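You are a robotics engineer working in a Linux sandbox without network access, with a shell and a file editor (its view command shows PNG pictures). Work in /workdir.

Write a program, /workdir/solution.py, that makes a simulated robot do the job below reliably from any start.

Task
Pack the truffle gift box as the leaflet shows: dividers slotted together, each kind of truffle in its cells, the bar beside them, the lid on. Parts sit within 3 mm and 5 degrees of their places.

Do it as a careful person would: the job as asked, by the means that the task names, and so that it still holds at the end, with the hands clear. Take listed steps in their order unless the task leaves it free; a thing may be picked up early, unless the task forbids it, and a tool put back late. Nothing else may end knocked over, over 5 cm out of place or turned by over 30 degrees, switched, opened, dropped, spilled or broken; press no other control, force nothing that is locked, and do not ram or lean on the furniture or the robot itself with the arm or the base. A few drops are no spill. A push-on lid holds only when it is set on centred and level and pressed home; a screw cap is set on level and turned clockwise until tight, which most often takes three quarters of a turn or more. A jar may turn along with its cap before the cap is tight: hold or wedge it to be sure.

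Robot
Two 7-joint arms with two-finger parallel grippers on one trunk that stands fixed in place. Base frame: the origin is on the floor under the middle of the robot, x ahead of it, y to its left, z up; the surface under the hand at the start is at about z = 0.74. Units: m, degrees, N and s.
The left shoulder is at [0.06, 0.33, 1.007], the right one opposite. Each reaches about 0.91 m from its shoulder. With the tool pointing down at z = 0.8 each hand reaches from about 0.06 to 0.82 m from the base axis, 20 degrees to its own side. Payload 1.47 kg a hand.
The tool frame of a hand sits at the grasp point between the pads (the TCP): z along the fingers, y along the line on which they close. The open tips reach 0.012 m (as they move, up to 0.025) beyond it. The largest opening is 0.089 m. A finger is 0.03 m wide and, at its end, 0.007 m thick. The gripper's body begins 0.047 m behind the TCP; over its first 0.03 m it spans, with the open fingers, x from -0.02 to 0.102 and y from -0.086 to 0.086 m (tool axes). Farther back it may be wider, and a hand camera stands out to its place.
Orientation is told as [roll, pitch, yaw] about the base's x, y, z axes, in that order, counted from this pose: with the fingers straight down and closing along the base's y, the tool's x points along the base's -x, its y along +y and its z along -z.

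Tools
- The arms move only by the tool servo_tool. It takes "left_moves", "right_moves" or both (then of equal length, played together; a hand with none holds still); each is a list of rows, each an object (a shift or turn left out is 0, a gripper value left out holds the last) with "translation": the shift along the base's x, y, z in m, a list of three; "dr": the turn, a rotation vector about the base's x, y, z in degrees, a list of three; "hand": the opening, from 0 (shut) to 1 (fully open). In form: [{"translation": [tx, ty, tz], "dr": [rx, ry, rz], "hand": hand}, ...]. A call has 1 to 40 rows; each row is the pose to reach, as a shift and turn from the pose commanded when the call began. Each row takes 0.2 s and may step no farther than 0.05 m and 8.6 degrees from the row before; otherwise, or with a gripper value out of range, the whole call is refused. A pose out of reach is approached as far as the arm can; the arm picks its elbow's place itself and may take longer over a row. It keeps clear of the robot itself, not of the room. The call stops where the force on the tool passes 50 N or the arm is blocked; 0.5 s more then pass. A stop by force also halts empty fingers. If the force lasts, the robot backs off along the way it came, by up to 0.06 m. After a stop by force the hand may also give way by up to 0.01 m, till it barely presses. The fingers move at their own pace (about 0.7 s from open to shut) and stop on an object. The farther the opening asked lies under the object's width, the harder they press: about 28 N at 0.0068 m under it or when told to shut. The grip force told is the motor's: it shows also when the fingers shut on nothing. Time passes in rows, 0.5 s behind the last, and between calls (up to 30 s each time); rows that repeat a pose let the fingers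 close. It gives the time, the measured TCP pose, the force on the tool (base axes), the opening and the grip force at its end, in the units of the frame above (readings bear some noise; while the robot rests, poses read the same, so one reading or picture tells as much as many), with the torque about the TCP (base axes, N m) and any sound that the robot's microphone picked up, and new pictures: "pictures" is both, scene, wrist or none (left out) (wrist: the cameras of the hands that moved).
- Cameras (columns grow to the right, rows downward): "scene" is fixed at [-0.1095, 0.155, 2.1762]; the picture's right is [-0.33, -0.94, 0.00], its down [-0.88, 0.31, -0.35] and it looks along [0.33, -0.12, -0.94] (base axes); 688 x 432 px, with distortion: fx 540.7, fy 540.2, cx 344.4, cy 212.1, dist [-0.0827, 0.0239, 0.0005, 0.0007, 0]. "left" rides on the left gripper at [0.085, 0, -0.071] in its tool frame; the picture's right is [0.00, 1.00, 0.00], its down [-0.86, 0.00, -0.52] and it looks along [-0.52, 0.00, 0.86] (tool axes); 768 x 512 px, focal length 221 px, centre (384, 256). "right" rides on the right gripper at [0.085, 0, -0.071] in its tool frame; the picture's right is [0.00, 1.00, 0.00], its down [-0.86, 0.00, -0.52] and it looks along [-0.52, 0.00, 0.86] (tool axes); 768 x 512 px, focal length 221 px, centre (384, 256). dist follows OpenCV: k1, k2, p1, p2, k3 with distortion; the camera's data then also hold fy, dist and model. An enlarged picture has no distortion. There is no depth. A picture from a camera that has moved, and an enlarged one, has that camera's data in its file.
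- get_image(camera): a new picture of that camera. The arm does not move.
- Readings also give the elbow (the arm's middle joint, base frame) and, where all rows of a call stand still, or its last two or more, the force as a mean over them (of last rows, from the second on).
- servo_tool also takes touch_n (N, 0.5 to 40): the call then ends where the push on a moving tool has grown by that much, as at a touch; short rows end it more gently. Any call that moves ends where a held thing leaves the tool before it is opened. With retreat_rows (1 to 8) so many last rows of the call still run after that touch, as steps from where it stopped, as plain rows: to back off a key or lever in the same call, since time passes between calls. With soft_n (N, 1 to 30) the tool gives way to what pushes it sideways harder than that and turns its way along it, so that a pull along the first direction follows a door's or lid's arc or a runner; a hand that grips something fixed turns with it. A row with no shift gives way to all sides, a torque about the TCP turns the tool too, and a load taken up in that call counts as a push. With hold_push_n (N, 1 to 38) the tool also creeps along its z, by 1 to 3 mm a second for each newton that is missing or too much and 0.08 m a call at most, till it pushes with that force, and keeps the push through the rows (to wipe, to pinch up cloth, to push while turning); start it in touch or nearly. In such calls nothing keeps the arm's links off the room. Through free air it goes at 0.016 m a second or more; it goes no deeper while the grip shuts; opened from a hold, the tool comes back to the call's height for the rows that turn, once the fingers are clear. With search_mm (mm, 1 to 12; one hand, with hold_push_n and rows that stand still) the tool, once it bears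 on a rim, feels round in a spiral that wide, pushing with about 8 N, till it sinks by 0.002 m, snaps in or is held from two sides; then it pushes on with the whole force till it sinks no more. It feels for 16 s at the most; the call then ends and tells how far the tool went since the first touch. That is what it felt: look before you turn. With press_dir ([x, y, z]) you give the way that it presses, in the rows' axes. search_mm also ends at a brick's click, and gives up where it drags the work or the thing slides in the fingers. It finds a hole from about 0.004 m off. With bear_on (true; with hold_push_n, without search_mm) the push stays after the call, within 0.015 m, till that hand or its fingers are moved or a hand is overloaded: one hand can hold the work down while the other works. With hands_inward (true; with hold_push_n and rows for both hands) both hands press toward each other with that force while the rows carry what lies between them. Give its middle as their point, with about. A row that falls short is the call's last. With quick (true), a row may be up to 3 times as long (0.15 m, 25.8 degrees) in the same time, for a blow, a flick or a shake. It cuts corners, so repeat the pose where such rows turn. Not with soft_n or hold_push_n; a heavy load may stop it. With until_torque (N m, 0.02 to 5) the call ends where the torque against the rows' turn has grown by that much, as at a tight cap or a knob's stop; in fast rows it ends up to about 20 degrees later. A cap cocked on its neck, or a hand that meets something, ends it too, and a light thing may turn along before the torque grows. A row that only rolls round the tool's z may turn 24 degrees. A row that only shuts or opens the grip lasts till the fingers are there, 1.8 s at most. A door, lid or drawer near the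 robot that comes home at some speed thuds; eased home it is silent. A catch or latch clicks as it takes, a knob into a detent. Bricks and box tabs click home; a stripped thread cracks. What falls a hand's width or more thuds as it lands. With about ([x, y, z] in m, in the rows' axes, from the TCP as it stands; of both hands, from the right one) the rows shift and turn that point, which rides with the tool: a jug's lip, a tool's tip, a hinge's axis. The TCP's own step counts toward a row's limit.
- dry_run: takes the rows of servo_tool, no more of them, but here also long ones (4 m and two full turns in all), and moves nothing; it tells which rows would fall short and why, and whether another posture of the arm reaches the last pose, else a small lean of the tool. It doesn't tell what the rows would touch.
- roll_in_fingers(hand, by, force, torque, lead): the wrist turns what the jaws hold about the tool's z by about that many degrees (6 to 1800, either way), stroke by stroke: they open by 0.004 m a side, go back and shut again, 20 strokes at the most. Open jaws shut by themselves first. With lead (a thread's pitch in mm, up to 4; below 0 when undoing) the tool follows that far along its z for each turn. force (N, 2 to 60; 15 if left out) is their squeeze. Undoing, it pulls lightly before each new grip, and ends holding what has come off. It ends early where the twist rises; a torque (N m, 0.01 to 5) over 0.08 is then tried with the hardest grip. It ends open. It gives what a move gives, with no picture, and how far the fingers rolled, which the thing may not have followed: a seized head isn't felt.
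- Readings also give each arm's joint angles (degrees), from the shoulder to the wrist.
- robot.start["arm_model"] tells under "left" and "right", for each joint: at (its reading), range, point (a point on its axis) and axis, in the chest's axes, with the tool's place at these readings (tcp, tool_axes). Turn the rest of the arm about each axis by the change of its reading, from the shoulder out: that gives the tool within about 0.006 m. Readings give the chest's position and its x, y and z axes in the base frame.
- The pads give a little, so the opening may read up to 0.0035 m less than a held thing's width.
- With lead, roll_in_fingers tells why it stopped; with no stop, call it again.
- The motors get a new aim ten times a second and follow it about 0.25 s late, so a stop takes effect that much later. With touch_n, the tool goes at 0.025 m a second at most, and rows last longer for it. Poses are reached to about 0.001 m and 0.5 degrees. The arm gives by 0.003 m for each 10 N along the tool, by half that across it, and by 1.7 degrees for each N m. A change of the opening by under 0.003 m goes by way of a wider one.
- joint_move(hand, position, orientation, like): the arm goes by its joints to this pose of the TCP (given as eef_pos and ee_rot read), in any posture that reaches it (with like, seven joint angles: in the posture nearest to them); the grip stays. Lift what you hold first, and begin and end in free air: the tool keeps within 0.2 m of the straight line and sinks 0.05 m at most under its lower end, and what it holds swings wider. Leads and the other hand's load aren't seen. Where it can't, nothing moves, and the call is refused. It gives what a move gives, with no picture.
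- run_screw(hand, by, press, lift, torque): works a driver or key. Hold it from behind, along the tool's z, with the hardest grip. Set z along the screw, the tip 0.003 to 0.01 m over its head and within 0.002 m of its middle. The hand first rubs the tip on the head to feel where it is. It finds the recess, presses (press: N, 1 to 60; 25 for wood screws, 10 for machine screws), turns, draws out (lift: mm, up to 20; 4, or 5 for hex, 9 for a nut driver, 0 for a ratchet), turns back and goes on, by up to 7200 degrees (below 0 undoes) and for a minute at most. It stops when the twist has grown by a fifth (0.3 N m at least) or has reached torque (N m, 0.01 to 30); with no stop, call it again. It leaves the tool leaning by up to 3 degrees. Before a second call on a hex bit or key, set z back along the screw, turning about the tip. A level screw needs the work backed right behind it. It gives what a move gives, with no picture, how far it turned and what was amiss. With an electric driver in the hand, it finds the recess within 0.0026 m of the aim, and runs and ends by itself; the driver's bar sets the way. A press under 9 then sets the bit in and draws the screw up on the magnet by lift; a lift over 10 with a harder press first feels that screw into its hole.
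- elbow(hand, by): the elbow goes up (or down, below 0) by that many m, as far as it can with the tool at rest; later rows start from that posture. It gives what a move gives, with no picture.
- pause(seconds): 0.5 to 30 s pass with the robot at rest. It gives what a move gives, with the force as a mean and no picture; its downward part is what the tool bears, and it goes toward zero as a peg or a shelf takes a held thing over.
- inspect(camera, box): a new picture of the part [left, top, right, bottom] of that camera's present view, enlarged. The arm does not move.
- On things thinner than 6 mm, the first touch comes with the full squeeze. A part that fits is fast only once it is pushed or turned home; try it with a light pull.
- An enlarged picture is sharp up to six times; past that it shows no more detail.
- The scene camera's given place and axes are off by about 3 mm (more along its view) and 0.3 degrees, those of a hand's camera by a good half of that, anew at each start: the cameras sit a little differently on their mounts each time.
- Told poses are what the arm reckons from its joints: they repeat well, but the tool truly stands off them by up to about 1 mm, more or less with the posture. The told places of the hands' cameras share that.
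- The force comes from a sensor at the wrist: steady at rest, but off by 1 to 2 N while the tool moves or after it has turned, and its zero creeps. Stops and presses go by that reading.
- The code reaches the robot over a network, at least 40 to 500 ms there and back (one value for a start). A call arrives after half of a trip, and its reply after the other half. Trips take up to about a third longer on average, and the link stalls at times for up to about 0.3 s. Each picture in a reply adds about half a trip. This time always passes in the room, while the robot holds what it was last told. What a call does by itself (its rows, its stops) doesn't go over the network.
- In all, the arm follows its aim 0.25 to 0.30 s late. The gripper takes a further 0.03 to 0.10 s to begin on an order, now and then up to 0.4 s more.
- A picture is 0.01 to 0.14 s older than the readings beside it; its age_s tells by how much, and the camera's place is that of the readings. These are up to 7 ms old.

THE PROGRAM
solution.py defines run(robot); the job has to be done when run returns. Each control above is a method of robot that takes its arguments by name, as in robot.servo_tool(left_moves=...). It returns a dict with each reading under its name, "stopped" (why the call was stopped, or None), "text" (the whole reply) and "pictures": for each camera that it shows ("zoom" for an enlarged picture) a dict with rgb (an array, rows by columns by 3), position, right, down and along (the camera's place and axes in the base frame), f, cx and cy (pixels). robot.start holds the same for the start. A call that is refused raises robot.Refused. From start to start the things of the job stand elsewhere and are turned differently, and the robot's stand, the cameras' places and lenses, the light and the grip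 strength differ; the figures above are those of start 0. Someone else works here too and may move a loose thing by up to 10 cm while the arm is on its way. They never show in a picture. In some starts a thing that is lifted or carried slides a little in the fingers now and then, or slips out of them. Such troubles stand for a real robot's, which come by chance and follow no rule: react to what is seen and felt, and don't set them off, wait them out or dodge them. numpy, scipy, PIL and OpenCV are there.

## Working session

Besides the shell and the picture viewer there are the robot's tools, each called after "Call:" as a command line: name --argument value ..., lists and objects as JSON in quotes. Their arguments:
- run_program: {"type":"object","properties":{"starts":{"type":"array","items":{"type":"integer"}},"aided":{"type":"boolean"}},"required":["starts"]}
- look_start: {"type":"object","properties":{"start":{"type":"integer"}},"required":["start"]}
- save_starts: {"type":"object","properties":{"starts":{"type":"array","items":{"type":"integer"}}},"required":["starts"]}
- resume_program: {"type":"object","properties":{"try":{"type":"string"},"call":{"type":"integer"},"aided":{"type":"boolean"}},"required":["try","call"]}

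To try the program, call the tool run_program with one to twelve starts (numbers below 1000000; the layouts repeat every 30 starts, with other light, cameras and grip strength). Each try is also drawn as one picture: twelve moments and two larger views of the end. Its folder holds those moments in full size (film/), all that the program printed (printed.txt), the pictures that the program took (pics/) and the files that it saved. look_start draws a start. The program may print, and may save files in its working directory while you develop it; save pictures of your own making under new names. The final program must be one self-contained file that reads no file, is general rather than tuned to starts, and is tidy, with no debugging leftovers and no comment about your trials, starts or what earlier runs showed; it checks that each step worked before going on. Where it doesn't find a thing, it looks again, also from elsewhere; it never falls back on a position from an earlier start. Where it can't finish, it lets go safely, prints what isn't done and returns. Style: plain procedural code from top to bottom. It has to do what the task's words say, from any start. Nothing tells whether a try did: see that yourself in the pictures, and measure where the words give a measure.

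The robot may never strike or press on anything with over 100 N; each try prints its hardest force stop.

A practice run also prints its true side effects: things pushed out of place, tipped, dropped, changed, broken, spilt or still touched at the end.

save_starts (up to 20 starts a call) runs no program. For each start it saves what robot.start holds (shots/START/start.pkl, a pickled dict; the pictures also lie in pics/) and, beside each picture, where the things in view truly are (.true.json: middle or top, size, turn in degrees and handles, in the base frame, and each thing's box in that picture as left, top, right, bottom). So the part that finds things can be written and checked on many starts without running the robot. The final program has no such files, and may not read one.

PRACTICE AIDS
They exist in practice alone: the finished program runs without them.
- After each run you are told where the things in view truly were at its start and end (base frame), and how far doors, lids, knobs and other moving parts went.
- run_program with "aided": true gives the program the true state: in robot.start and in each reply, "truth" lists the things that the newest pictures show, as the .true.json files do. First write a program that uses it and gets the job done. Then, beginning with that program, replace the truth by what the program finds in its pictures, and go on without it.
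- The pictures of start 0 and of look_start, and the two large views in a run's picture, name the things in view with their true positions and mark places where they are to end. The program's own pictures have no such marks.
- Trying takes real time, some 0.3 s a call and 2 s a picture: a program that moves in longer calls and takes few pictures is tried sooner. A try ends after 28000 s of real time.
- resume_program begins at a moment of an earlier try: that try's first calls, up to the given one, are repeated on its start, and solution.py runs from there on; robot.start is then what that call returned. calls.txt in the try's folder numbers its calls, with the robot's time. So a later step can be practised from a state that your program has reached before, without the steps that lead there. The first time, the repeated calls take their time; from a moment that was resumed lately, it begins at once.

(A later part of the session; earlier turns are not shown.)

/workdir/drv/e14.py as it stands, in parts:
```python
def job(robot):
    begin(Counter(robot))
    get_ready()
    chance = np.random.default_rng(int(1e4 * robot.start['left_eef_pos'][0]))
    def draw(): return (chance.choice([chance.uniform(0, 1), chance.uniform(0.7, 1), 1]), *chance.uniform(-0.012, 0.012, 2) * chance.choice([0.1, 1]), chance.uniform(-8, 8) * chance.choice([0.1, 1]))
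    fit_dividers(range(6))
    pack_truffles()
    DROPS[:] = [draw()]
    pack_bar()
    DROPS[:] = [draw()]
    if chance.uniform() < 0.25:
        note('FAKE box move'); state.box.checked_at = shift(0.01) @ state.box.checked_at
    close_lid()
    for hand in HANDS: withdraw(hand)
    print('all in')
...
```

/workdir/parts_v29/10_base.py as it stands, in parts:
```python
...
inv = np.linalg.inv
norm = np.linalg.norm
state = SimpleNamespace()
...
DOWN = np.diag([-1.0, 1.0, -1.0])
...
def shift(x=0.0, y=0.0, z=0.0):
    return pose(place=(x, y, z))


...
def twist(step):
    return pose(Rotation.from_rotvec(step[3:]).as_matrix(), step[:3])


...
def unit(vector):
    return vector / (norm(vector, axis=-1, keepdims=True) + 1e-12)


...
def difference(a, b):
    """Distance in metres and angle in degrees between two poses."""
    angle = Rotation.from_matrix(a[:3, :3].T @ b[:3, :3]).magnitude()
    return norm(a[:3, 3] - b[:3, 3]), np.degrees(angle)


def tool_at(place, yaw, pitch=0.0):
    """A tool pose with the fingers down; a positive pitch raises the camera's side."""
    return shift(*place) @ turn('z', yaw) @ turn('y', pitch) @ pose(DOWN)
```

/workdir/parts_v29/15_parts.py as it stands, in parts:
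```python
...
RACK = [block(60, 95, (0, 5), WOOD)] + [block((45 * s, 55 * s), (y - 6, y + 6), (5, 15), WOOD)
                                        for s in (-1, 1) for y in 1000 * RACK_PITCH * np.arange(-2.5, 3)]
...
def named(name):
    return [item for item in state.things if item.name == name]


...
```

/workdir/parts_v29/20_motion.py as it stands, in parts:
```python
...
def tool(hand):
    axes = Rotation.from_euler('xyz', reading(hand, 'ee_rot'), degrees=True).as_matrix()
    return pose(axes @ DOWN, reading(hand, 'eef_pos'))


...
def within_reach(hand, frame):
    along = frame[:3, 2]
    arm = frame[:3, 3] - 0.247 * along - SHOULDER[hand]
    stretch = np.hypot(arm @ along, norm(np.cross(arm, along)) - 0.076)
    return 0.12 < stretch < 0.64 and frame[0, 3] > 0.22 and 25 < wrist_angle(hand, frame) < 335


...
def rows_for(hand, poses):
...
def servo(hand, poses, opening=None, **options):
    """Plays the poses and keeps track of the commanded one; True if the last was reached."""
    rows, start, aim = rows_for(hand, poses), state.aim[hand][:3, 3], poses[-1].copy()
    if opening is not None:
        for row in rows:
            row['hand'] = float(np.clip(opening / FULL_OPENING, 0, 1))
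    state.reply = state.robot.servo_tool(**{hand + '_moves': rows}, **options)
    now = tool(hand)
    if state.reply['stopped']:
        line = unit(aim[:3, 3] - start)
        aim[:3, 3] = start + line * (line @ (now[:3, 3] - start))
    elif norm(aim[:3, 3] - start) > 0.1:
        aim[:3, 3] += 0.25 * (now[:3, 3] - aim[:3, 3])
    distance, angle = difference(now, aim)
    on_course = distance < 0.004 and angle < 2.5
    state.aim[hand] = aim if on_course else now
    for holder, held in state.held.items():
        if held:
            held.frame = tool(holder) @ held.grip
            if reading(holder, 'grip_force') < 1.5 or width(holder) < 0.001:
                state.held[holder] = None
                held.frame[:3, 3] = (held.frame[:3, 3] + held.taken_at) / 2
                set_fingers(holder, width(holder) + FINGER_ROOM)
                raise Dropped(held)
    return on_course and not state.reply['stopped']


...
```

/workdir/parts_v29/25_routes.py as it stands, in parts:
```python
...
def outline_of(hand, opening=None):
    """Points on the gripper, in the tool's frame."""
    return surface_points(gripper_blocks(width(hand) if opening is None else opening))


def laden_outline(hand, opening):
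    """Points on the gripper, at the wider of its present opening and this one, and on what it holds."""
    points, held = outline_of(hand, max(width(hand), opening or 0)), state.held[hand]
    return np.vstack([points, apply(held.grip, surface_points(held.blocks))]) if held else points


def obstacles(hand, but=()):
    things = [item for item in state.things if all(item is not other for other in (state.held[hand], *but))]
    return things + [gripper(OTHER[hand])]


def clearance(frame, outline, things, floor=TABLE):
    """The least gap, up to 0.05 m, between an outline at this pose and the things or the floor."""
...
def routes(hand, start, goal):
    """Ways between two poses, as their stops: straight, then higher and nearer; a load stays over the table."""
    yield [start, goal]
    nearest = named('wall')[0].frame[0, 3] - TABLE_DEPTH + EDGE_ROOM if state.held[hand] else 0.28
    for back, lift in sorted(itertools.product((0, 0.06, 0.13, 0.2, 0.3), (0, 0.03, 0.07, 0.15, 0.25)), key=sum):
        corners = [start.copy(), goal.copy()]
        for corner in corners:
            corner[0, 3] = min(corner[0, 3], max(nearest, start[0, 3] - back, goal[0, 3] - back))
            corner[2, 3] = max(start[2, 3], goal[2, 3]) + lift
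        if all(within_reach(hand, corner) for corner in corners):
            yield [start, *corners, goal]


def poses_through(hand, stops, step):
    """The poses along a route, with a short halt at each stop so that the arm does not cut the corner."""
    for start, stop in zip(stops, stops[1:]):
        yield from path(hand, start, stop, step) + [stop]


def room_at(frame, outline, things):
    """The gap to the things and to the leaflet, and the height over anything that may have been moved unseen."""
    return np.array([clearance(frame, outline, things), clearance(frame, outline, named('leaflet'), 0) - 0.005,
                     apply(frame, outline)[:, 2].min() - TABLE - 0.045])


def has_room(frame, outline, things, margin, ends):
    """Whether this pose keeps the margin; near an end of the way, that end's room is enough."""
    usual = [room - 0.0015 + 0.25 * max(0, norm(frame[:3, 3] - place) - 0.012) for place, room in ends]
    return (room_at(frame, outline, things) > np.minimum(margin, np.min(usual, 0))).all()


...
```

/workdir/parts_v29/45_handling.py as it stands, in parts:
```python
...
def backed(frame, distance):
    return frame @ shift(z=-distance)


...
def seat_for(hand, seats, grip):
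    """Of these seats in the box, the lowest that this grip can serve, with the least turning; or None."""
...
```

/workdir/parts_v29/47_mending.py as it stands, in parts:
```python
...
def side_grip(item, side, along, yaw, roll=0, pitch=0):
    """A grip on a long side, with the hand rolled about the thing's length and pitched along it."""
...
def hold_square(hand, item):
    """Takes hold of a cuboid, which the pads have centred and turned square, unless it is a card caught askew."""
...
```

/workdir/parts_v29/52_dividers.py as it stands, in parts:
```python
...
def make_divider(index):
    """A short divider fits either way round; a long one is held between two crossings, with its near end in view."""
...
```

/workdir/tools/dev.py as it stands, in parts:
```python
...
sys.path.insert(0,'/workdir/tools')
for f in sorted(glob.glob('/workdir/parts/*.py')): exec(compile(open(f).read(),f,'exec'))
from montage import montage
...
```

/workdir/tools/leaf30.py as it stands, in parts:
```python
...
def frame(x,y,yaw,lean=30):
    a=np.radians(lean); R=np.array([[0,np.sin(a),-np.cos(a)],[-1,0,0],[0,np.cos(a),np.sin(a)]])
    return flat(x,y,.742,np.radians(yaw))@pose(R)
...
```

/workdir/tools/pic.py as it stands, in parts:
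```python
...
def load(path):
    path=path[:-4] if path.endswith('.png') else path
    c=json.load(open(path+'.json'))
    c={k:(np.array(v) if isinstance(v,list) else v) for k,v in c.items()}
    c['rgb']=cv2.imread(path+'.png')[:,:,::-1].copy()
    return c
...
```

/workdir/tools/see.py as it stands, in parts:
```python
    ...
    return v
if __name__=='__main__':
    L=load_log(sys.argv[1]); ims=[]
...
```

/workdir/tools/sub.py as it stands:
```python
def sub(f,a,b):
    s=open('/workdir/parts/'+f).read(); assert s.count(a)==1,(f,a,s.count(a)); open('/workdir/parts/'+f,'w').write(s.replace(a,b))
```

```bash
cd /workdir && grep -E ' R l |lower|fit (box|divider)|is_home' runs/047_start86/notes.txt | awk '$1>60' | sed 's/  */ /g' | cut -c1-120 | head -190
```

```text
 61 83.8 R l go [-81.0 63.3 15.9] rows 4 res [-0.2 -0.0 0.6] [0.1 -0.3 -0.3] 
 67 96.8 R l go [-72.5 -39.3 117.9] rows 28 res [-0.2 0.3 0.1] [-0.1 0.0 0.0] 
 70 104.4 R l go [187.6 -21.6 -305.5] rows 28 res [0.6 -0.3 -0.5] [-0.3 0.1 0.2] 
 72 106.0 R l go [-0.2 -0.1 -15.1] rows 3 res [-0.2 0.2 -0.4] [-0.3 0.2 0.2] 
 73 107.7 R l go [0.0 -0.0 -20.0] rows 6 res [-0.2 -0.1 -0.1] [-0.3 0.2 0.2] 5
 73 107.7 lower -> -0.0001 F [-0.1 0.1 0. ] w 0.0136 0.0
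 74 108.9 R l go [0.0 0.0 0.0] rows 2 res [-0.3 -0.2 -0.1] [0.2 0.3 0.2] 
 75 110.9 R l go [-0.0 0.0 30.0] rows 7 res [0.2 -0.1 -0.2] [0.2 0.3 0.2] 
 77 114.8 R l go [-79.2 -312.1 6.0] rows 16 res [-0.4 0.1 -0.3] [-0.2 0.1 0.1] 
 79 114.8 fit box [20, 21] 0.89 (-0.2 -0.2 -0.0 | -0.1 0.0 0.0)
 79 114.8 fit divider [20, 21] 0.88 (1.0 -0.5 0.9 | 0.4 -0.0 -0.1)
 79 114.8 fit divider [20] 1.00 (-0.1 -0.0 -0.0 | 0.0 -0.0 0.0)
 80 118.1 R l go [-16.1 12.3 -10.8] rows 7 res [0.2 0.2 0.2] [-0.0 0.1 0.0] 
 81 120.4 R l go [0.0 0.0 -26.0] rows 8 res [0.3 0.1 -0.0] [-0.0 0.1 0.0] STOP 3
 81 120.4 lower -> 0.0007 F [0. 0.2 0.4] w 0.0027 24.4
 82 121.5 R l go [0.0 0.0 -4.7] rows 3 res [0.5 -0.0 0.0] [-0.0 0.1 0.0] STOP 8
 82 121.5 lower -> 0.0047 F [-0.1 -0.2 0.4] w 0.0027 25.2
 83 122.7 R l go [0.0 0.0 0.0] rows 2 res [0.5 -0.0 0.0] [-0.0 0.1 0.0] 
 84 124.1 R l go [0.0 0.0 39.3] rows 4 res [0.7 -0.4 -0.4] [-0.0 0.1 0.0] 
 86 124.1 fit box [22, 23] 0.88 (-0.1 0.8 0.1 | -0.1 0.0 0.1)
 86 124.1 fit divider [22, 23] 0.97 (0.0 0.9 1.3 | 2.5 0.0 0.2)
 86 124.1 is_home -> True
 88 129.1 R l go [127.0 289.9 -4.1] rows 15 res [0.7 -0.0 -0.2] [-0.0 0.2 -0.1] 
 90 130.7 R l go [-0.3 -0.1 -15.1] rows 3 res [0.5 0.0 -0.2] [-0.0 0.2 -0.1] 
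 91 132.7 R l go [0.0 -0.0 -20.0] rows 7 res [0.6 -0.1 -0.4] [-0.0 0.2 -0.1] 5
 91 132.7 lower -> -0.0004 F [-0.2 -0.2 0.1] w 0.0139 0.0
 92 133.8 R l go [0.0 0.0 0.0] rows 2 res [0.5 0.0 -0.4] [-0.0 0.2 -0.1] 
 93 135.8 R l go [-0.0 0.0 30.0] rows 7 res [0.8 0.0 0.5] [-0.0 0.2 -0.1] 
 95 139.9 R l go [-105.9 -350.7 5.8] rows 17 res [0.6 -0.2 0.2] [0.1 0.1 0.0] 
 97 139.9 fit box [25, 26] 0.78 (-0.1 -0.1 -0.3 | 0.2 -0.1 -0.0)
 97 139.9 fit divider [25, 26] 0.96 (0.9 -0.4 0.6 | 0.1 0.1 -0.2)
 97 139.9 fit divider [25] 0.91 (-0.0 -0.1 0.0 | -0.0 -0.0 0.1)
 98 143.2 R l go [-16.7 12.5 -10.9] rows 7 res [0.8 -0.0 0.5] [0.1 0.3 -0.1] 
 99 145.5 R l go [0.0 0.0 -26.0] rows 8 res [0.4 -0.3 -0.0] [0.1 -0.0 -0.1] STOP 3
 99 145.5 lower -> 0.0007 F [ 0. -0.5 0.3] w 0.0027 24.5
 100 146.8 R l go [0.0 0.0 -4.7] rows 3 res [1.3 -0.5 0.0] [0.1 -0.0 -0.1] STOP 8
 100 146.8 lower -> 0.0048 F [ 0. -0.1 0.9] w 0.0027 24.7
 101 148.0 R l go [0.0 0.0 0.0] rows 2 res [1.3 -0.5 -0.1] [0.1 -0.0 -0.1] 
 102 149.3 R l go [0.0 0.0 39.2] rows 4 res [1.8 -0.3 -0.1] [0.1 -0.0 -0.1] 
 104 149.3 fit box [27, 28] 0.86 (0.5 1.3 0.1 | -0.1 0.0 -0.0)
 104 149.3 fit divider [27, 28] 0.78 (-0.0 0.5 0.9 | 2.1 0.1 0.0)
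 104 149.3 is_home -> True
 106 154.6 R l go [153.9 328.4 -4.0] rows 16 res [1.0 -0.4 -0.6] [0.1 0.2 -0.2] 
 108 155.9 R l go [-0.3 0.2 -14.7] rows 2 res [1.3 -0.6 -0.3] [0.1 0.2 -0.2] 
 109 157.9 R l go [0.0 -0.0 -20.0] rows 7 res [1.4 -0.2 0.4] [0.1 0.2 -0.2] 5
 109 157.9 lower -> 0.0004 F [0. 0. 0.1] w 0.0139 0.1
 110 159.0 R l go [0.0 0.0 0.0] rows 2 res [1.4 -0.3 0.4] [0.1 0.2 -0.2] 
 111 161.0 R l go [-0.1 0.0 30.0] rows 7 res [1.0 -0.5 0.0] [0.1 0.2 -0.2] 
 113 166.0 R l go [-132.7 -390.1 6.3] rows 21 res [0.7 -0.1 -0.5] [0.3 -0.1 -0.1] 
 115 166.0 fit box [30, 31] 0.78 (-0.2 -0.1 0.4 | 0.1 -0.1 -0.0)
 115 166.0 fit divider [30, 31] 0.98 (0.5 -0.3 0.9 | 0.1 0.0 -0.2)
 115 166.0 fit divider [30] 1.00 (-0.0 -0.1 -0.0 | 0.0 -0.0 0.1)
 116 169.3 R l go [-16.9 12.5 -10.3] rows 7 res [0.5 -0.4 -0.2] [0.2 -0.1 -0.1] 
 117 170.5 R l go [0.0 0.0 -26.0] rows 8 res [0.8 -0.2 -0.0] [0.2 0.0 -0.0] STOP 3
 117 170.5 lower -> 0.0222 F [-0.3 -0.2 -0.2] w 0.0027 24.8
 118 171.9 R l go [0.0 0.0 13.8] rows 4 res [0.5 -0.6 0.3] [0.2 -0.1 -0.1] 
 120 172.9 R l go [17.0 -12.7 24.0] rows 2 res [0.6 -0.5 0.2] [0.2 -0.1 -0.1] 
 122 172.9 fit box [32, 33] 0.77 (0.1 0.1 -0.2 | 0.0 -0.1 0.0)
 122 172.9 fit divider [32, 33] 0.98 (0.2 -0.0 -0.1 | -0.0 -0.3 0.0)
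 122 172.9 fit divider [32] 1.00 (-0.0 -0.0 -0.0 | -0.0 -0.0 0.0)
 124 175.3 R l go [0.1 -0.1 -24.0] rows 2 res [0.6 -0.5 -0.4] [0.2 0.1 -0.1] 
 126 175.3 fit box [34, 35] 0.79 (0.0 0.1 0.2 | -0.0 0.0 0.0)
 126 175.3 fit divider [34, 35] 1.00 (-0.2 -0.0 0.4 | -0.1 0.3 -0.1)
 126 175.3 fit divider [34] 1.00 (-0.0 -0.0 -0.0 | -0.0 -0.0 0.0)
 127 178.7 R l go [-16.9 12.7 -10.2] rows 7 res [0.6 -0.1 0.4] [0.3 -0.2 -0.1] 
 128 179.9 R l go [0.0 0.0 -26.0] rows 8 res [0.3 -0.9 -0.0] [0.3 -0.2 -0.1] STOP 3
 128 179.9 lower -> 0.0218 F [ 0.3 -0.5 0.4] w 0.0027 24.2
 129 181.3 R l go [0.0 0.0 14.2] rows 4 res [0.7 -0.3 0.0] [0.3 -0.2 -0.1] 
 131 182.3 R l go [17.1 -12.7 24.0] rows 2 res [0.8 -0.2 0.6] [0.1 0.2 -0.0] 
 133 182.3 fit box [36, 37] 0.77 (0.4 1.0 -0.2 | 0.1 -0.0 0.0)
 133 182.3 fit divider [36, 37] 0.99 (-0.0 0.0 -0.1 | -0.0 0.3 -0.1)
 133 182.3 fit divider [36] 1.00 (-0.0 -0.0 -0.0 | -0.0 -0.0 0.0)
 135 184.8 R l go [1.0 -0.3 -24.1] rows 2 res [0.5 -0.2 0.2] [0.1 -0.2 -0.3] 
 137 184.8 fit box [38, 39] 0.78 (-0.1 0.1 0.1 | -0.0 0.1 0.0)
 137 184.8 fit divider [38, 39] 0.99 (-0.2 -0.0 -0.3 | 0.0 0.2 0.1)
 137 184.8 fit divider [38] 1.00 (-0.0 -0.0 -0.0 | 0.0 -0.0 0.0)
 138 188.1 R l go [-17.8 12.6 -9.7] rows 7 res [0.9 -0.4 -0.1] [0.1 0.1 -0.2] 
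 139 190.3 R l go [0.0 0.0 -26.0] rows 8 res [0.9 -0.8 0.6] [0.1 0.0 -0.2] 3
 139 190.3 lower -> 0.0006 F [-0.2 -0.4 0.1] w 0.0027 25.3
 140 191.6 R l go [0.0 0.0 -4.0] rows 3 res [1.5 -1.2 0.0] [0.1 -0.2 -0.1] STOP 8
 140 191.6 lower -> 0.0044 F [-0.1 0.2 0.6] w 0.0027 25.2
 141 192.8 R l go [0.0 0.0 0.0] rows 2 res [1.5 -1.2 0.0] [0.1 -0.2 -0.1] 
 142 194.1 R l go [0.0 0.0 39.6] rows 4 res [1.5 -1.6 -0.3] [0.1 -0.2 -0.2] 
 144 194.1 fit box [40, 41] 0.80 (0.6 0.3 0.2 | -0.0 -0.0 -0.1)
 144 194.1 fit divider [40, 41] 0.87 (-0.0 0.2 0.3 | 0.4 0.2 0.0)
 144 194.1 is_home -> True
 146 200.5 R l go [180.4 368.3 -4.7] rows 21 res [0.7 -0.9 -0.5] [0.2 0.2 -0.2] 
 148 202.0 R l go [1.4 -0.3 -15.0] rows 3 res [1.4 -0.6 -0.3] [0.2 0.1 -0.1] 
 149 203.8 R l go [0.1 -0.0 -20.0] rows 6 res [1.5 -0.8 -0.4] [0.2 0.1 -0.1] 5
 149 203.8 lower -> -0.0004 F [-0.1 0. 0.3] w 0.0139 0.0
 150 205.0 R l go [0.0 0.0 0.0] rows 2 res [1.5 -0.8 -0.3] [0.2 0.1 -0.1] 
 151 206.9 R l go [-0.1 0.1 30.0] rows 7 res [1.0 -1.2 -0.4] [0.2 0.1 -0.1] 
 153 212.2 R l go [-161.1 -429.3 6.2] rows 22 res [0.8 -0.3 -0.1] [0.0 0.0 0.1] 
 155 212.2 fit box [43, 44] 0.81 (0.1 0.1 -0.2 | 0.0 0.0 -0.0)
 155 212.2 fit divider [43, 44] 0.99 (0.7 -0.4 0.6 | 0.3 0.1 -0.1)
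 155 212.2 fit divider [43] 1.00 (-0.0 -0.0 -0.0 | -0.0 -0.0 0.0)
 156 215.6 R l go [-16.4 12.3 -10.8] rows 7 res [1.0 -0.8 0.1] [-0.2 -0.1 0.1] 
 157 216.7 R l go [0.0 0.0 -26.0] rows 8 res [1.0 -0.5 -0.0] [-0.2 -0.2 0.1] STOP 3
 157 216.7 lower -> 0.0223 F [-0.2 0.3 0.4] w 0.0027 25.4
 158 218.1 R l go [0.0 0.0 13.7] rows 4 res [0.8 -0.5 -0.0] [-0.2 -0.1 0.1] 
 160 219.1 R l go [17.0 -12.7 24.0] rows 2 res [0.9 -1.0 -0.1] [0.2 -0.2 0.1] 
 162 219.1 fit box [45, 46] 0.82 (-0.0 0.2 0.2 | -0.0 0.0 0.1)
 162 219.1 fit divider [45, 46] 0.94 (-0.3 -0.3 0.3 | 0.1 -0.1 -0.1)
 162 219.1 fit divider [45] 1.00 (0.0 0.0 -0.0 | -0.0 -0.0 -0.0)
 164 221.5 R l go [0.1 -0.3 -24.2] rows 2 res [0.7 -0.7 0.1] [-0.1 -0.2 -0.2] 
 166 221.5 fit box [47, 48] 0.79 (0.0 -0.2 -0.1 | 0.0 -0.0 -0.0)
 166 221.5 fit divider [47, 48] 0.99 (0.4 0.0 -0.4 | -0.1 0.2 0.0)
 166 221.5 fit divider [47] 1.00 (0.0 0.0 -0.0 | -0.0 -0.0 -0.0)
 167 224.9 R l go [-16.7 12.9 -9.7] rows 7 res [1.3 -0.7 -0.4] [0.0 0.0 -0.2] 
 168 226.1 R l go [0.0 0.0 -26.0] rows 8 res [1.6 -0.6 -0.0] [0.0 0.0 -0.2] STOP 3
 168 226.1 lower -> 0.0223 F [-0.1 0.2 0.8] w 0.0027 24.8
 169 227.4 R l go [0.0 0.0 13.7] rows 4 res [1.2 -1.0 -0.2] [0.0 0.0 -0.2] 
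 171 228.5 R l go [17.1 -12.8 24.0] rows 2 res [1.1 -0.6 0.2] [0.0 0.0 -0.2] 
 173 228.5 fit box [49, 50] 0.81 (0.2 0.1 -0.0 | -0.0 -0.0 0.1)
 173 228.5 fit divider [49, 50] 0.95 (-0.1 -0.1 -0.0 | -0.0 -0.1 0.1)
 173 228.5 fit divider [49] 1.00 (-0.0 0.0 0.0 | -0.0 -0.0 -0.0)
 175 230.9 R l go [-0.0 -0.1 -24.0] rows 2 res [0.8 -1.1 0.1] [-0.0 0.0 -0.2] 
 177 230.9 fit box [51, 52] 0.81 (-0.1 0.4 -0.2 | 0.1 0.0 -0.0)
 177 230.9 fit divider [51, 52] 0.99 (-0.3 -0.1 -0.4 | -0.1 0.3 0.0)
 177 230.9 fit divider [51] 1.00 (0.0 -0.0 -0.0 | -0.0 -0.0 0.0)
 178 234.4 R l go [-17.6 12.7 -9.8] rows 7 res [1.3 -0.8 -0.2] [0.1 -0.2 -0.1] 
 179 235.5 R l go [0.0 0.0 -26.0] rows 8 res [1.7 -0.9 -0.0] [0.2 -0.3 -0.1] STOP 3
 179 235.5 lower -> 0.0216 F [-0.1 0.1 0.7] w 0.0027 24.6
 180 236.9 R l go [0.0 0.0 14.4] rows 4 res [1.4 -0.5 0.4] [0.1 -0.2 -0.1] 
 182 237.9 R l go [17.8 -12.7 24.0] rows 2 res [0.9 -0.6 0.5] [0.2 -0.2 -0.1] 
 184 237.9 fit box [53, 54] 0.80 (0.5 -0.2 0.2 | -0.0 -0.0 0.1)
 184 237.9 fit divider [53, 54] 0.94 (0.3 0.2 0.7 | -0.1 -0.3 0.1)
 184 237.9 fit divider [53] 1.00 (0.0 0.0 0.0 | 0.0 -0.0 -0.0)
 186 240.4 R l go [0.1 -0.1 -24.4] rows 2 res [0.5 -0.6 -0.0] [0.2 -0.0 -0.1] 
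 188 240.4 fit box [55, 56] 0.81 (-0.3 0.2 -0.1 | -0.0 0.0 0.0)
 188 240.4 fit divider [55, 56] 0.98 (-0.2 -0.1 -0.1 | 0.0 0.3 -0.1)
 188 240.4 fit divider [55] 1.00 (-0.0 0.0 -0.0 | -0.0 -0.0 -0.0)
 189 243.8 R l go [-16.0 12.9 -10.0] rows 7 res [1.0 -0.3 0.3] [0.1 0.0 -0.1] 
 190 244.9 R l go [0.0 0.0 -26.0] rows 8 res [1.7 -0.1 -0.0] [0.1 0.0 -0.1] STOP 3
 190 244.9 lower -> 0.0226 F [0.2 0.3 0.3] w 0.0027 25.0
 191 246.3 R l go [0.0 0.0 13.4] rows 4 res [0.9 -0.4 0.1] [0.1 0.0 -0.1] 
 193 247.3 R l go [16.3 -12.8 24.0] rows 2 res [1.1 -0.2 -0.5] [0.1 0.0 -0.2] 
 195 247.3 fit box [57, 58] 0.80 (0.0 0.2 -0.0 | -0.0 0.0 0.0)
 195 247.3 fit divider [57, 58] 0.94 (0.2 -0.1 0.2 | 0.2 -0.3 0.1)
 195 247.3 fit divider [57] 1.00 (0.0 -0.0 -0.0 | 0.0 -0.0 0.0)
 197 249.8 R l go [0.4 -0.3 -24.3] rows 2 res [1.3 -0.9 -0.8] [-0.2 -0.3 -0.2] 
 199 249.8 fit box [59, 60] 0.82 (0.1 -0.0 -0.0 | 0.0 0.0 0.0)
 199 249.8 fit divider [59, 60] 0.98 (0.0 -0.1 -0.2 | -0.1 0.2 0.0)
 199 249.8 fit divider [59] 1.00 (-0.0 -0.0 -0.0 | -0.0 -0.0 0.0)
 200 253.3 R l go [-16.9 11.5 -9.8] rows 7 res [0.8 -0.5 -0.2] [-0.0 -0.4 -0.1] 
 201 254.5 R l go [0.0 0.0 -26.0] rows 8 res [1.3 -0.4 -0.0] [-0.0 -0.4 -0.1] STOP 3
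 201 254.5 lower -> 0.0220 F [-0.1 0.1 0.4] w 0.0027 25.4
 202 255.9 R l go [0.0 0.0 14.0] rows 4 res [0.7 -0.8 -0.0] [-0.0 -0.3 -0.1] 
 204 256.9 R l go [17.0 -11.5 24.0] rows 2 res [1.9 -0.5 0.3] [0.0 -0.2 -0.1] 
 206 256.9 fit box [61, 62] 0.80 (0.2 0.3 -0.1 | 0.0 -0.0 0.0)
 206 256.9 fit divider [61, 62] 0.96 (0.0 0.0 -0.2 | -0.1 -0.2 -0.1)
 206 256.9 fit divider [61] 1.00 (-0.0 0.0 -0.0 | -0.0 -0.0 -0.0)
 208 259.5 R l go [0.1 -0.1 -23.8] rows 2 res [1.0 -0.7 0.5] [0.1 0.1 -0.2] 
 210 259.5 fit box [63, 64] 0.83 (0.1 -0.1 0.4 | 0.0 -0.0 0.0)
 210 259.5 fit divider [63, 64] 0.98 (-0.1 0.1 0.3 | -0.1 0.3 0.1)
 210 259.5 fit divider [63] 1.00 (-0.0 0.0 -0.0 | -0.0 -0.0 -0.0)
 211 262.9 R l go [-17.2 14.0 -9.9] rows 7 res [0.7 -0.5 0.8] [0.3 -0.2 -0.2] 
 212 264.1 R l go [0.0 0.0 -26.0] rows 8 res [0.9 -1.1 -0.0] [0.2 -0.2 -0.2] STOP 3
 212 264.1 lower -> 0.0212 F [-0.3 -0.2 -0.1] w 0.0027 24.6
 213 265.5 R l go [0.0 0.0 14.8] rows 4 res [0.9 -0.4 0.4] [0.2 -0.2 -0.2] 
 215 266.5 R l go [17.2 -13.9 24.0] rows 2 res [1.1 -0.5 0.8] [0.2 -0.2 -0.2] 
 217 266.5 fit box [65, 66] 0.80 (0.2 0.5 -0.3 | -0.0 -0.0 0.1)
 217 266.5 fit divider [65, 66] 0.94 (-0.0 -0.0 0.0 | 0.1 -0.1 0.0)
 217 266.5 fit divider [65] 1.00 (-0.0 0.0 -0.0 | -0.0 -0.0 -0.0)
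 219 269.2 R l go [0.5 -0.2 -24.3] rows 2 res [1.0 -0.8 0.7] [0.2 -0.1 -0.3] 
 221 269.2 fit box [67, 68] 0.83 (0.1 0.0 0.2 | 0.0 -0.0 -0.0)
 221 269.2 fit divider [67, 68] 0.98 (-0.2 -0.0 -0.0 | -0.0 0.2 0.1)
 221 269.2 fit divider [67] 1.00 (-0.0 -0.0 -0.0 | -0.0 -0.0 0.0)
 222 272.7 R l go [-18.7 12.4 -9.8] rows 7 res [1.0 -0.9 0.8] [0.2 -0.3 -0.2] 
 223 274.9 R l go [0.0 0.0 -26.0] rows 8 res [1.1 -0.2 0.6] [0.3 -0.3 -0.2] 3
 223 274.9 lower -> 0.0006 F [ 0. 0. -0.1] w 0.0027 24.9
 224 276.1 R l go [0.0 0.0 -4.0] rows 3 res [0.0 0.0 0.0] [0.0 0.0 0.0] 8
 224 276.1 lower -> 0.0040 F [-1.8 1.3 5.5] w 0.0027 24.8
 225 277.7 R l go [0.0 0.0 0.0] rows 2 res [0.0 0.1 0.1] [0.0 0.0 0.1] 
 226 279.1 R l go [-1.4 0.6 40.0] rows 4 res [0.0 0.2 -3.6] [-0.3 0.2 0.3] 
 228 279.1 fit box [69, 70] 0.86 (0.3 0.5 -0.1 | -0.1 0.1 0.0)
 228 279.1 fit divider [69, 70] 0.66 (-0.0 -0.0 0.1 | -0.1 0.0 -0.0)
 228 279.1 is_home -> True
 230 285.7 R l go [202.4 389.6 -4.4] rows 20 res [-0.1 -0.1 -3.0] [-0.2 0.0 -0.0] 
 232 287.2 R l go [1.8 -0.1 -14.9] rows 3 res [0.0 0.6 -2.5] [-0.3 -0.4 0.2] 
 233 288.9 R l go [-0.0 0.0 -20.0] rows 6 res [0.3 0.4 -2.6] [-0.3 -0.4 0.2] 5
 233 288.9 lower -> -0.0026 F [-0.1 0.2 0. ] w 0.0139 0.0
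 234 290.1 R l go [0.0 0.0 0.0] rows 2 res [0.3 0.4 -2.6] [-0.3 -0.4 0.2] 
 235 292.1 R l go [0.1 -0.0 30.0] rows 7 res [-0.1 -0.2 -2.4] [-0.4 -0.3 0.2] 
 237 296.7 R l go [-171.2 -296.3 4.5] rows 19 res [-0.2 0.4 -2.2] [-0.2 -0.2 0.0] 
 239 296.7 fit box [72, 73] 0.77 (0.1 -0.6 -0.3 | 0.0 -0.1 0.0)
 239 296.7 fit divider [72, 73] 0.98 (1.3 -0.1 1.2 | 0.1 -0.0 0.1)
 239 296.7 fit divider [72] 1.00 (0.0 -0.0 0.0 | 0.0 -0.0 0.0)
 240 300.3 R l go [-13.3 -16.0 -10.7] rows 7 res [-0.1 0.1 -1.3] [-0.2 -0.3 0.2] 
 241 302.5 R l go [0.0 0.0 -26.0] rows 8 res [0.2 -0.2 -0.0] [-0.0 -0.3 0.2] STOP 3
```

```bash
cd /workdir && python3 - <<'E'
exec(open('tools/sub.py').read())
sub('20_motion.py', '''    """Plays the poses and keeps track of the commanded one; True if the last was reached."""
    rows, start, aim = rows_for(hand, poses), state.aim[hand][:3, 3], poses[-1].copy()
''', '''    """Plays the poses; True if the last was reached.

    Rows count from the pose last commanded, which shifts at each stop; the measured poses keep track of it.
    """
    rows = rows_for(hand, poses)
''')
sub('20_motion.py', '''    now = tool(hand)
    if state.reply['stopped']:
        line = unit(aim[:3, 3] - start)
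        aim[:3, 3] = start + line * (line @ (now[:3, 3] - start))
    elif norm(aim[:3, 3] - start) > 0.1:
        aim[:3, 3] += 0.25 * (now[:3, 3] - aim[:3, 3])
    distance, angle = difference(now, aim)
    on_course = distance < 0.004 and angle < 2.5
    state.aim[hand] = aim if on_course else now
''', '''    distance, angle = difference(tool(hand), poses[-1])
    on_course = distance < 0.004 and angle < 2.5 and not state.reply['stopped']
    trust = 0.35 if norm(rows[-1]['translation']) > 0.005 else 0
    state.aim[hand] = between(poses[-1], tool(hand), trust if on_course else 1)
''')
sub('20_motion.py', '''    return on_course and not state.reply['stopped']
''', '''    return on_course
''')
sub('10_base.py', '''def tool_at(''', '''def between(a, b, part):
    """The pose this part of the way from one pose to another."""
    relative = inv(a) @ b
    return a @ twist(part * np.append(relative[:3, 3], Rotation.from_matrix(relative[:3, :3]).as_rotvec()))


def tool_at(''')
E
grep -E 'approach' runs/045_start117/notes.txt; python3 - <<'E'
import json
for i in (264,271,284,291,294):
    j=json.load(open(f'/workdir/runs/044_start117/pics/{i}_zoom.json')); print(i,j['position'],j['along'],j['right'])
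E
```

```text
  70  116.0     approach -> (0.0 -82.5 39.8 | 180.0 -0.0 0.0)
  88  144.8     approach -> (0.0 -49.5 39.8 | 180.0 -0.0 0.0)
 106  173.7     approach -> (0.0 -16.5 39.8 | 180.0 -0.0 0.0)
 146  226.2     approach -> (0.0 16.5 39.8 | 180.0 -0.0 0.0)
 164  265.2     approach -> (19.5 48.8 39.8 | -178.0 0.0 0.0)
 182  319.4     approach -> (19.5 76.4 38.8 | -162.0 0.0 0.0)
264 [0.7355, 0.377, 0.8847] [0.1587, 0.4943, -0.8547] [-0.9666, 0.2541, -0.0326]
271 [0.5414, 0.0511, 0.8853] [-0.0686, 0.5201, -0.8513] [-0.9924, -0.1232, 0.0047]
284 [0.7391, 0.3761, 0.8795] [0.3596, 0.4434, -0.821] [-0.9298, 0.2443, -0.2753]
291 [0.2818, -0.3194, 1.0302] [0.6185, 0.6212, -0.4812] [-0.7059, 0.7082, 0.0069]
294 [0.2812, -0.3994, 1.031] [0.757, 0.4389, -0.4842] [-0.4986, 0.8668, 0.0062]
```

View /workdir/runs/044_start117/film.png

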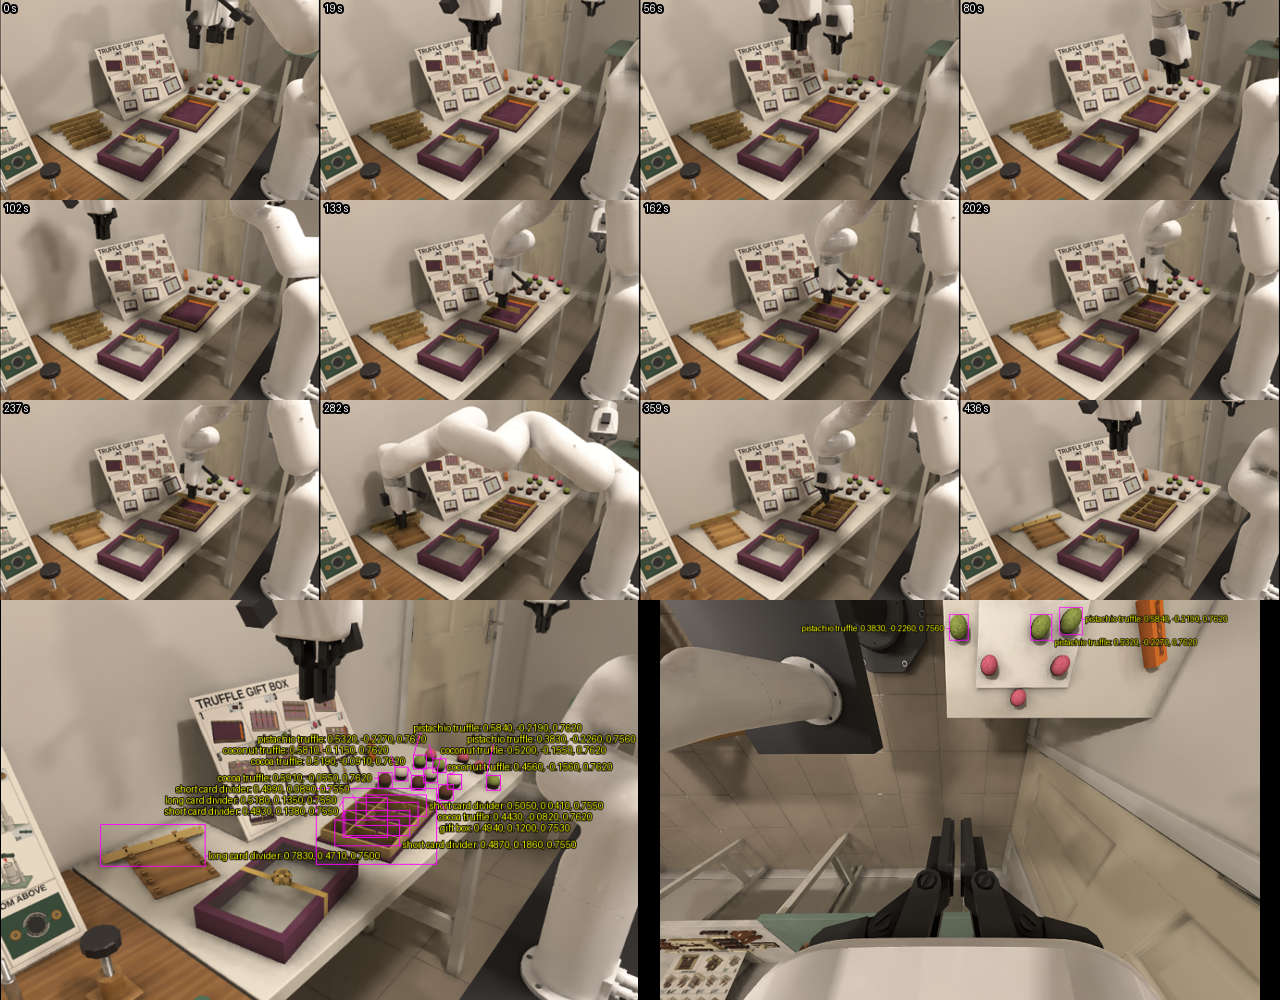

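```bash
cd /workdir && cat > tools/t_route.py <<'E'
import sys,pickle,glob,time
src=''.join(open(f).read() for f in sorted(glob.glob('/workdir/parts/*.py')))
exec(src)
np.set_printoptions(suppress=True,precision=1,linewidth=200)
def load(run,call):
    vars(state).update(pickle.load(open(f'/workdir/runs/{run}/state_{call}.pkl','rb')))
def put(hand,frame,w):
    state.aim[hand]=frame
    state.reply[hand+'_eef_pos']=frame[:3,3]; state.reply[hand+'_ee_rot']=Rotation.from_matrix(frame[:3,:3]@DOWN).as_euler('xyz',degrees=True); state.reply[hand+'_width']=w
if __name__=='__main__':
  for roll in (14,16,18,20,24):
    load('045_start117',180)
    d=make_divider(5); state.rack.blocks=RACK
    g=side_grip(d,0,0.0195,180,roll)
    if (d.frame@g)[0,2]<0: g=side_grip(d,0,0.0195,180,-roll)
    at=d.frame@g
    print('roll',roll,'gap',[round(1000*clearance(backed(at,b),outline_of('left',0.014),obstacles('left',[state.rack])),1) for b in (0,0.012,0.035)], [within_reach('left',backed(at,b)) for b in (0,0.035)],'wall',named('wall')[0].frame[:3,3]*1000)
    put('left',at,0.003); state.things.append(d); hold_square('left',d)
    put('left',backed(at,0.03),0.003); d.frame=tool('left')@d.grip
    seat=seat_for('left',d.seats,inv(d.grip))
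    hover=shift(-0.016*np.sign(d.grip[0,0]),0.014,0.036)
    goal=state.box.frame@seat@hover@inv(d.grip); start=state.aim['left']
    things=obstacles('left'); outline=laden_outline('left',None)
    ends=[(e[:3,3],room_at(e,outline,things)) for e in (start,goal)]
    print('  ends',[1000*r for _,r in ends])
    for stops in list(routes('left',start,goal)):
        P=list(poses_through('left',stops,0.01))
        bad=[i for i,p in enumerate(P) if not has_room(p,outline,things,0.003,ends)]
        if bad: 
            p=P[bad[0]]; print('   ',(1000*(stops[1]-start)[:3,3]),'bad',bad[0],len(bad),'of',len(P),1000*room_at(p,outline,things),min((round(1000*clearance(p,outline,[t],0),1),t.name) for t in things))
        else: print('   ',(1000*(stops[1]-start)[:3,3]),'ok'); break
E
python3 tools/t_route.py
```

```text
roll 14 gap [np.float64(4.6), np.float64(5.3), np.float64(6.8)] [np.True_, np.True_] wall [847. 130. 740.]
  ends [array([  6.5,   1.5, -12.1]), array([14.1, 45. , -4.4])]
    [-300.6 -325.5    8.2] bad 0 43 of 46 [ -1.   -6.  -12.2] (np.float64(-1.0), 'leaflet')
    [0.  0.  8.2] bad 2 43 of 50 [-1.  -6.  -4.2] (np.float64(-1.0), 'leaflet')
    [ 0.   0.  38.2] bad 1 21 of 56 [6.5 1.5 7. ] (np.float64(6.5), 'leaflet')
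    [-60.    0.    8.2] bad 2 45 of 52 [ 6.5  1.5 -8.6] (np.float64(6.5), 'leaflet')
    [ 0.   0.  78.2] bad 1 16 of 63 [6.5 1.5 7.5] (np.float64(6.5), 'leaflet')
    [-60.    0.   38.2] bad 2 7 of 56 [6.5 1.5 2.2] (np.float64(6.5), 'leaflet')
    [-60.    0.   78.2] bad 1 2 of 61 [6.5 1.5 3.6] (np.float64(6.5), 'leaflet')
    [-130.     0.     8.2] bad 1 49 of 55 [  6.5   1.5 -10.9] (np.float64(6.5), 'leaflet')
    [  0.    0.  158.2] bad 1 7 of 80 [6.5 1.5 7.7] (np.float64(6.5), 'leaflet')
    [-130.     0.    38.2] bad 1 2 of 58 [ 6.5  1.5 -6.6] (np.float64(6.5), 'leaflet')
    [-130.     0.    78.2] bad 1 2 of 63 [ 6.5  1.5 -2.3] (np.float64(6.5), 'leaflet')
    [-200.     0.     8.2] bad 1 54 of 60 [  6.5   1.5 -11.3] (np.float64(6.5), 'leaflet')
    [-60.    0.  158.2] bad 1 3 of 77 [6.5 1.5 6.5] (np.float64(6.5), 'leaflet')
    [-200.     0.    38.2] bad 1 3 of 63 [ 6.5  1.5 -8.4] (np.float64(6.5), 'leaflet')
    [-200.     0.    78.2] bad 1 2 of 67 [ 6.5  1.5 -5. ] (np.float64(6.5), 'leaflet')
    [-130.     0.   158.2] bad 1 2 of 77 [6.5 1.5 3. ] (np.float64(6.5), 'leaflet')
    [-300.     0.     8.2] bad 1 62 of 68 [  6.5   1.5 -11.6] (np.float64(6.5), 'leaflet')
    [-60.    0.  258.2] bad 1 4 of 96 [6.5 1.5 7. ] (np.float64(6.5), 'leaflet')
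    [-300.     0.    38.2] bad 1 11 of 71 [ 6.5  1.5 -9.6] (np.float64(6.5), 'leaflet')
    [-200.     0.   158.2] bad 1 2 of 80 [6.5 1.5 0.1] (np.float64(6.5), 'leaflet')
    [-300.     0.    78.2] bad 1 2 of 75 [ 6.5  1.5 -7.2] (np.float64(6.5), 'leaflet')
    [-130.     0.   258.2] bad 1 3 of 94 [6.5 1.5 5.7] (np.float64(6.5), 'leaflet')
    [-300.     0.   158.2] bad 1 2 of 86 [ 6.5  1.5 -2.8] (np.float64(6.5), 'leaflet')
    [-200.     0.   258.2] bad 1 2 of 96 [6.5 1.5 3.6] (np.float64(6.5), 'leaflet')
    [-300.     0.   258.2] bad 1 2 of 101 [6.5 1.5 0.8] (np.float64(6.5), 'leaflet')
roll 16 gap [np.float64(5.3), np.float64(6.2), np.float64(7.8)] [np.True_, np.True_] wall [847. 130. 740.]
  ends [array([  7.4,   2.4, -12.3]), array([14.1, 45. , -4.4])]
    [-298.9 -326.     8.6] bad 0 43 of 46 [  0.   -5.  -12.4] (np.float64(0.0), 'leaflet')
    [0.  0.  8.6] bad 2 43 of 50 [ 0. -5. -4.] (np.float64(0.0), 'leaflet')
    [ 0.   0.  38.6] bad 1 21 of 56 [7.4 2.4 7. ] (np.float64(7.4), 'leaflet')
    [-60.    0.    8.6] bad 2 44 of 52 [ 7.4  2.4 -8.6] (np.float64(7.4), 'leaflet')
    [ 0.   0.  78.6] bad 1 15 of 64 [7.4 2.4 7.4] (np.float64(7.4), 'leaflet')
    [-60.    0.   38.6] bad 2 6 of 56 [7.4 2.4 2.2] (np.float64(7.4), 'leaflet')
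    [-60.    0.   78.6] bad 1 2 of 62 [7.4 2.4 3.5] (np.float64(7.4), 'leaflet')
    [-130.     0.     8.6] bad 1 49 of 55 [  7.4   2.4 -11. ] (np.float64(7.4), 'leaflet')
    [  0.    0.  158.6] bad 1 5 of 80 [7.4 2.4 7.6] (np.float64(7.4), 'leaflet')
    [-130.     0.    38.6] bad 1 2 of 58 [ 7.4  2.4 -6.7] (np.float64(7.4), 'leaflet')
    [-130.     0.    78.6] bad 1 2 of 64 [ 7.4  2.4 -2.4] (np.float64(7.4), 'leaflet')
    [-200.     0.     8.6] bad 1 54 of 60 [  7.4   2.4 -11.4] (np.float64(7.4), 'leaflet')
    [-60.    0.  158.6] bad 1 3 of 77 [7.4 2.4 6.4] (np.float64(7.4), 'leaflet')
    [-200.     0.    38.6] bad 1 3 of 63 [ 7.4  2.4 -8.6] (np.float64(7.4), 'leaflet')
    [-200.     0.    78.6] bad 1 2 of 68 [ 7.4  2.4 -5.1] (np.float64(7.4), 'leaflet')
    [-130.     0.   158.6] bad 1 2 of 77 [7.4 2.4 2.8] (np.float64(7.4), 'leaflet')
    [-300.     0.     8.6] bad 1 62 of 68 [  7.4   2.4 -11.7] (np.float64(7.4), 'leaflet')
    [-60.    0.  258.6] bad 1 3 of 97 [7.4 2.4 6.9] (np.float64(7.4), 'leaflet')
    [-300.     0.    38.6] bad 1 11 of 71 [ 7.4  2.4 -9.8] (np.float64(7.4), 'leaflet')
    [-200.     0.   158.6] bad 1 2 of 80 [ 7.4  2.4 -0.1] (np.float64(7.4), 'leaflet')
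    [-300.     0.    78.6] bad 1 2 of 76 [ 7.4  2.4 -7.4] (np.float64(7.4), 'leaflet')
    [-130.     0.   258.6] bad 1 2 of 95 [7.4 2.4 5.6] (np.float64(7.4), 'leaflet')
    [-300.     0.   158.6] bad 1 2 of 86 [ 7.4  2.4 -2.9] (np.float64(7.4), 'leaflet')
    [-200.     0.   258.6] bad 1 2 of 97 [7.4 2.4 3.4] (np.float64(7.4), 'leaflet')
    [-300.     0.   258.6] bad 1 2 of 102 [7.4 2.4 0.7] (np.float64(7.4), 'leaflet')
roll 18 gap [np.float64(6.0), np.float64(7.0), np.float64(8.8)] [np.True_, np.True_] wall [847. 130. 740.]
  ends [array([  8.4,   3.4, -12.5]), array([14.1, 45. , -4.4])]
    [-297.3 -326.4    9.1] bad 0 43 of 46 [  1.   -4.  -12.6] (np.float64(1.0), 'leaflet')
    [0.  0.  9.1] bad 2 43 of 50 [ 1.  -4.  -3.7] (np.float64(1.0), 'leaflet')
    [ 0.   0.  39.1] bad 5 17 of 56 [ 1.  -4.  26.3] (np.float64(1.0), 'leaflet')
    [-60.    0.    9.1] bad 5 42 of 52 [24.7 19.7 -4.6] (np.float64(24.7), 'leaflet')
    [ 0.   0.  79.1] bad 12 9 of 63 [ 1.2 -3.8 65.3] (np.float64(1.2), 'leaflet')
    [-60.    0.   39.1] bad 11 5 of 56 [ 6.4  1.4 25.5] (np.float64(6.4), 'leaflet')
    [-60.    0.   79.1] ok
roll 20 gap [np.float64(6.8), np.float64(7.8), np.float64(9.9)] [np.True_, np.True_] wall [847. 130. 740.]
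  ends [array([  9.4,   4.4, -12.7]), array([14.1, 45. , -4.4])]
    [-295.8 -326.8    9.7] bad 0 43 of 46 [  2.   -3.  -12.9] (np.float64(2.0), 'leaflet')
    [0.  0.  9.7] bad 2 43 of 50 [ 2.  -3.  -3.4] (np.float64(2.0), 'leaflet')
    [ 0.   0.  39.7] bad 5 15 of 56 [ 2.9 -2.1 26.6] (np.float64(2.9), 'leaflet')
    [-60.    0.    9.7] bad 5 42 of 52 [27.  23.  -4.4] (np.float64(27.0), 'rack')
    [ 0.   0.  79.7] bad 12 9 of 63 [ 1.3 -3.7 65.4] (np.float64(1.3), 'leaflet')
    [-60.    0.   39.7] bad 11 4 of 56 [ 6.5  1.5 25.7] (np.float64(6.5), 'leaflet')
    [-60.    0.   79.7] ok
roll 24 gap [np.float64(8.2), np.float64(9.5), np.float64(11.9)] [np.True_, np.True_] wall [847. 130. 740.]
  ends [array([ 11.4,   6.4, -13.2]), array([14.1, 45. , -4.4])]
    [-292.6 -327.6   11. ] bad 0 42 of 45 [  3.7  -1.3 -13.5] (np.float64(3.7), 'leaflet')
    [ 0.  0. 11.] bad 3 42 of 50 [ 3.7 -1.3 -2.7] (np.float64(3.7), 'leaflet')
    [ 0.  0. 41.] bad 9 13 of 56 [ 0.9 -4.1 25.8] (np.float64(0.9), 'leaflet')
    [-60.   0.  11.] bad 8 39 of 52 [22.9 17.9 -2.8] (np.float64(22.9), 'leaflet')
    [ 0.  0. 81.] bad 13 9 of 63 [ 0.9 -4.1 65.8] (np.float64(0.9), 'leaflet')
    [-60.   0.  41.] bad 11 4 of 56 [ 6.8  1.8 26.2] (np.float64(6.8), 'leaflet')
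    [-60.   0.  81.] ok
```

```bash
cd /workdir && python3 - <<'E'
exec(open('tools/sub.py').read())
sub('25_routes.py', '''    """Ways between two poses, as their stops: straight, then higher and nearer; a load stays over the table."""
''', '''    """Ways between two poses, as their stops: straight, then higher and nearer, then also wider of the leaflet.

    A load stays over the table.
    """
''')
sub('25_routes.py', '''    for back, lift in sorted(itertools.product((0, 0.06, 0.13, 0.2, 0.3), (0, 0.03, 0.07, 0.15, 0.25)), key=sum):
        corners = [start.copy(), goal.copy()]
        for corner in corners:
            corner[0, 3] = min(corner[0, 3], max(nearest, start[0, 3] - back, goal[0, 3] - back))
''', '''    middle = sum(leaflet.frame[1, 3] for leaflet in named('leaflet'))
    detours = sorted(itertools.product((0, 0.06, 0.13, 0.2, 0.3), (0, 0.03, 0.07, 0.15, 0.25)), key=sum)
    for wider, (back, lift) in itertools.product((0, 0.05), detours):
        corners = [start.copy(), goal.copy()]
        for corner in corners:
            corner[0, 3] = min(corner[0, 3], max(nearest, start[0, 3] - back, goal[0, 3] - back))
            corner[1, 3] += wider * np.sign(corner[1, 3] - middle)
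''')
E
sed -i 's/for roll in (14,16,18,20,24)/for roll in (8,12,16)/' tools/t_route.py; python3 tools/t_route.py | grep -v ' bad '; sed -n '/^def servo/,/^def play/p' parts/20_motion.py
```

```text
roll 8 gap [np.float64(2.4), np.float64(2.8), np.float64(3.6)] [np.True_, np.True_] wall [847. 130. 740.]
  ends [array([  3.5,  -1.5, -11.6]), array([14.1, 45. , -4.4])]
    [-60.   50.   37.2] ok
roll 12 gap [np.float64(3.8), np.float64(4.5), np.float64(5.7)] [np.True_, np.True_] wall [847. 130. 740.]
  ends [array([  5.5,   0.5, -11.9]), array([14.1, 45. , -4.4])]
    [-60.   50.   37.8] ok
roll 16 gap [np.float64(5.3), np.float64(6.2), np.float64(7.8)] [np.True_, np.True_] wall [847. 130. 740.]
  ends [array([  7.4,   2.4, -12.3]), array([14.1, 45. , -4.4])]
    [-60.   50.   38.6] ok
def servo(hand, poses, opening=None, **options):
    """Plays the poses; True if the last was reached.

    Rows count from the pose last commanded, which shifts at each stop; the measured poses keep track of it.
    """
    rows = rows_for(hand, poses)
    if opening is not None:
        for row in rows:
            row['hand'] = float(np.clip(opening / FULL_OPENING, 0, 1))
    state.reply = state.robot.servo_tool(**{hand + '_moves': rows}, **options)
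    distance, angle = difference(tool(hand), poses[-1])
    on_course = distance < 0.004 and angle < 2.5 and not state.reply['stopped']
    trust = 0.35 if norm(rows[-1]['translation']) > 0.005 else 0
    state.aim[hand] = between(poses[-1], tool(hand), trust if on_course else 1)
    for holder, held in state.held.items():
        if held:
            held.frame = tool(holder) @ held.grip
            if reading(holder, 'grip_force') < 1.5 or width(holder) < 0.001:
                state.held[holder] = None
                held.frame[:3, 3] = (held.frame[:3, 3] + held.taken_at) / 2
                set_fingers(holder, width(holder) + FINGER_ROOM)
                raise Dropped(held)
    return on_course


def play(hand, poses, opening=None, **options):
```

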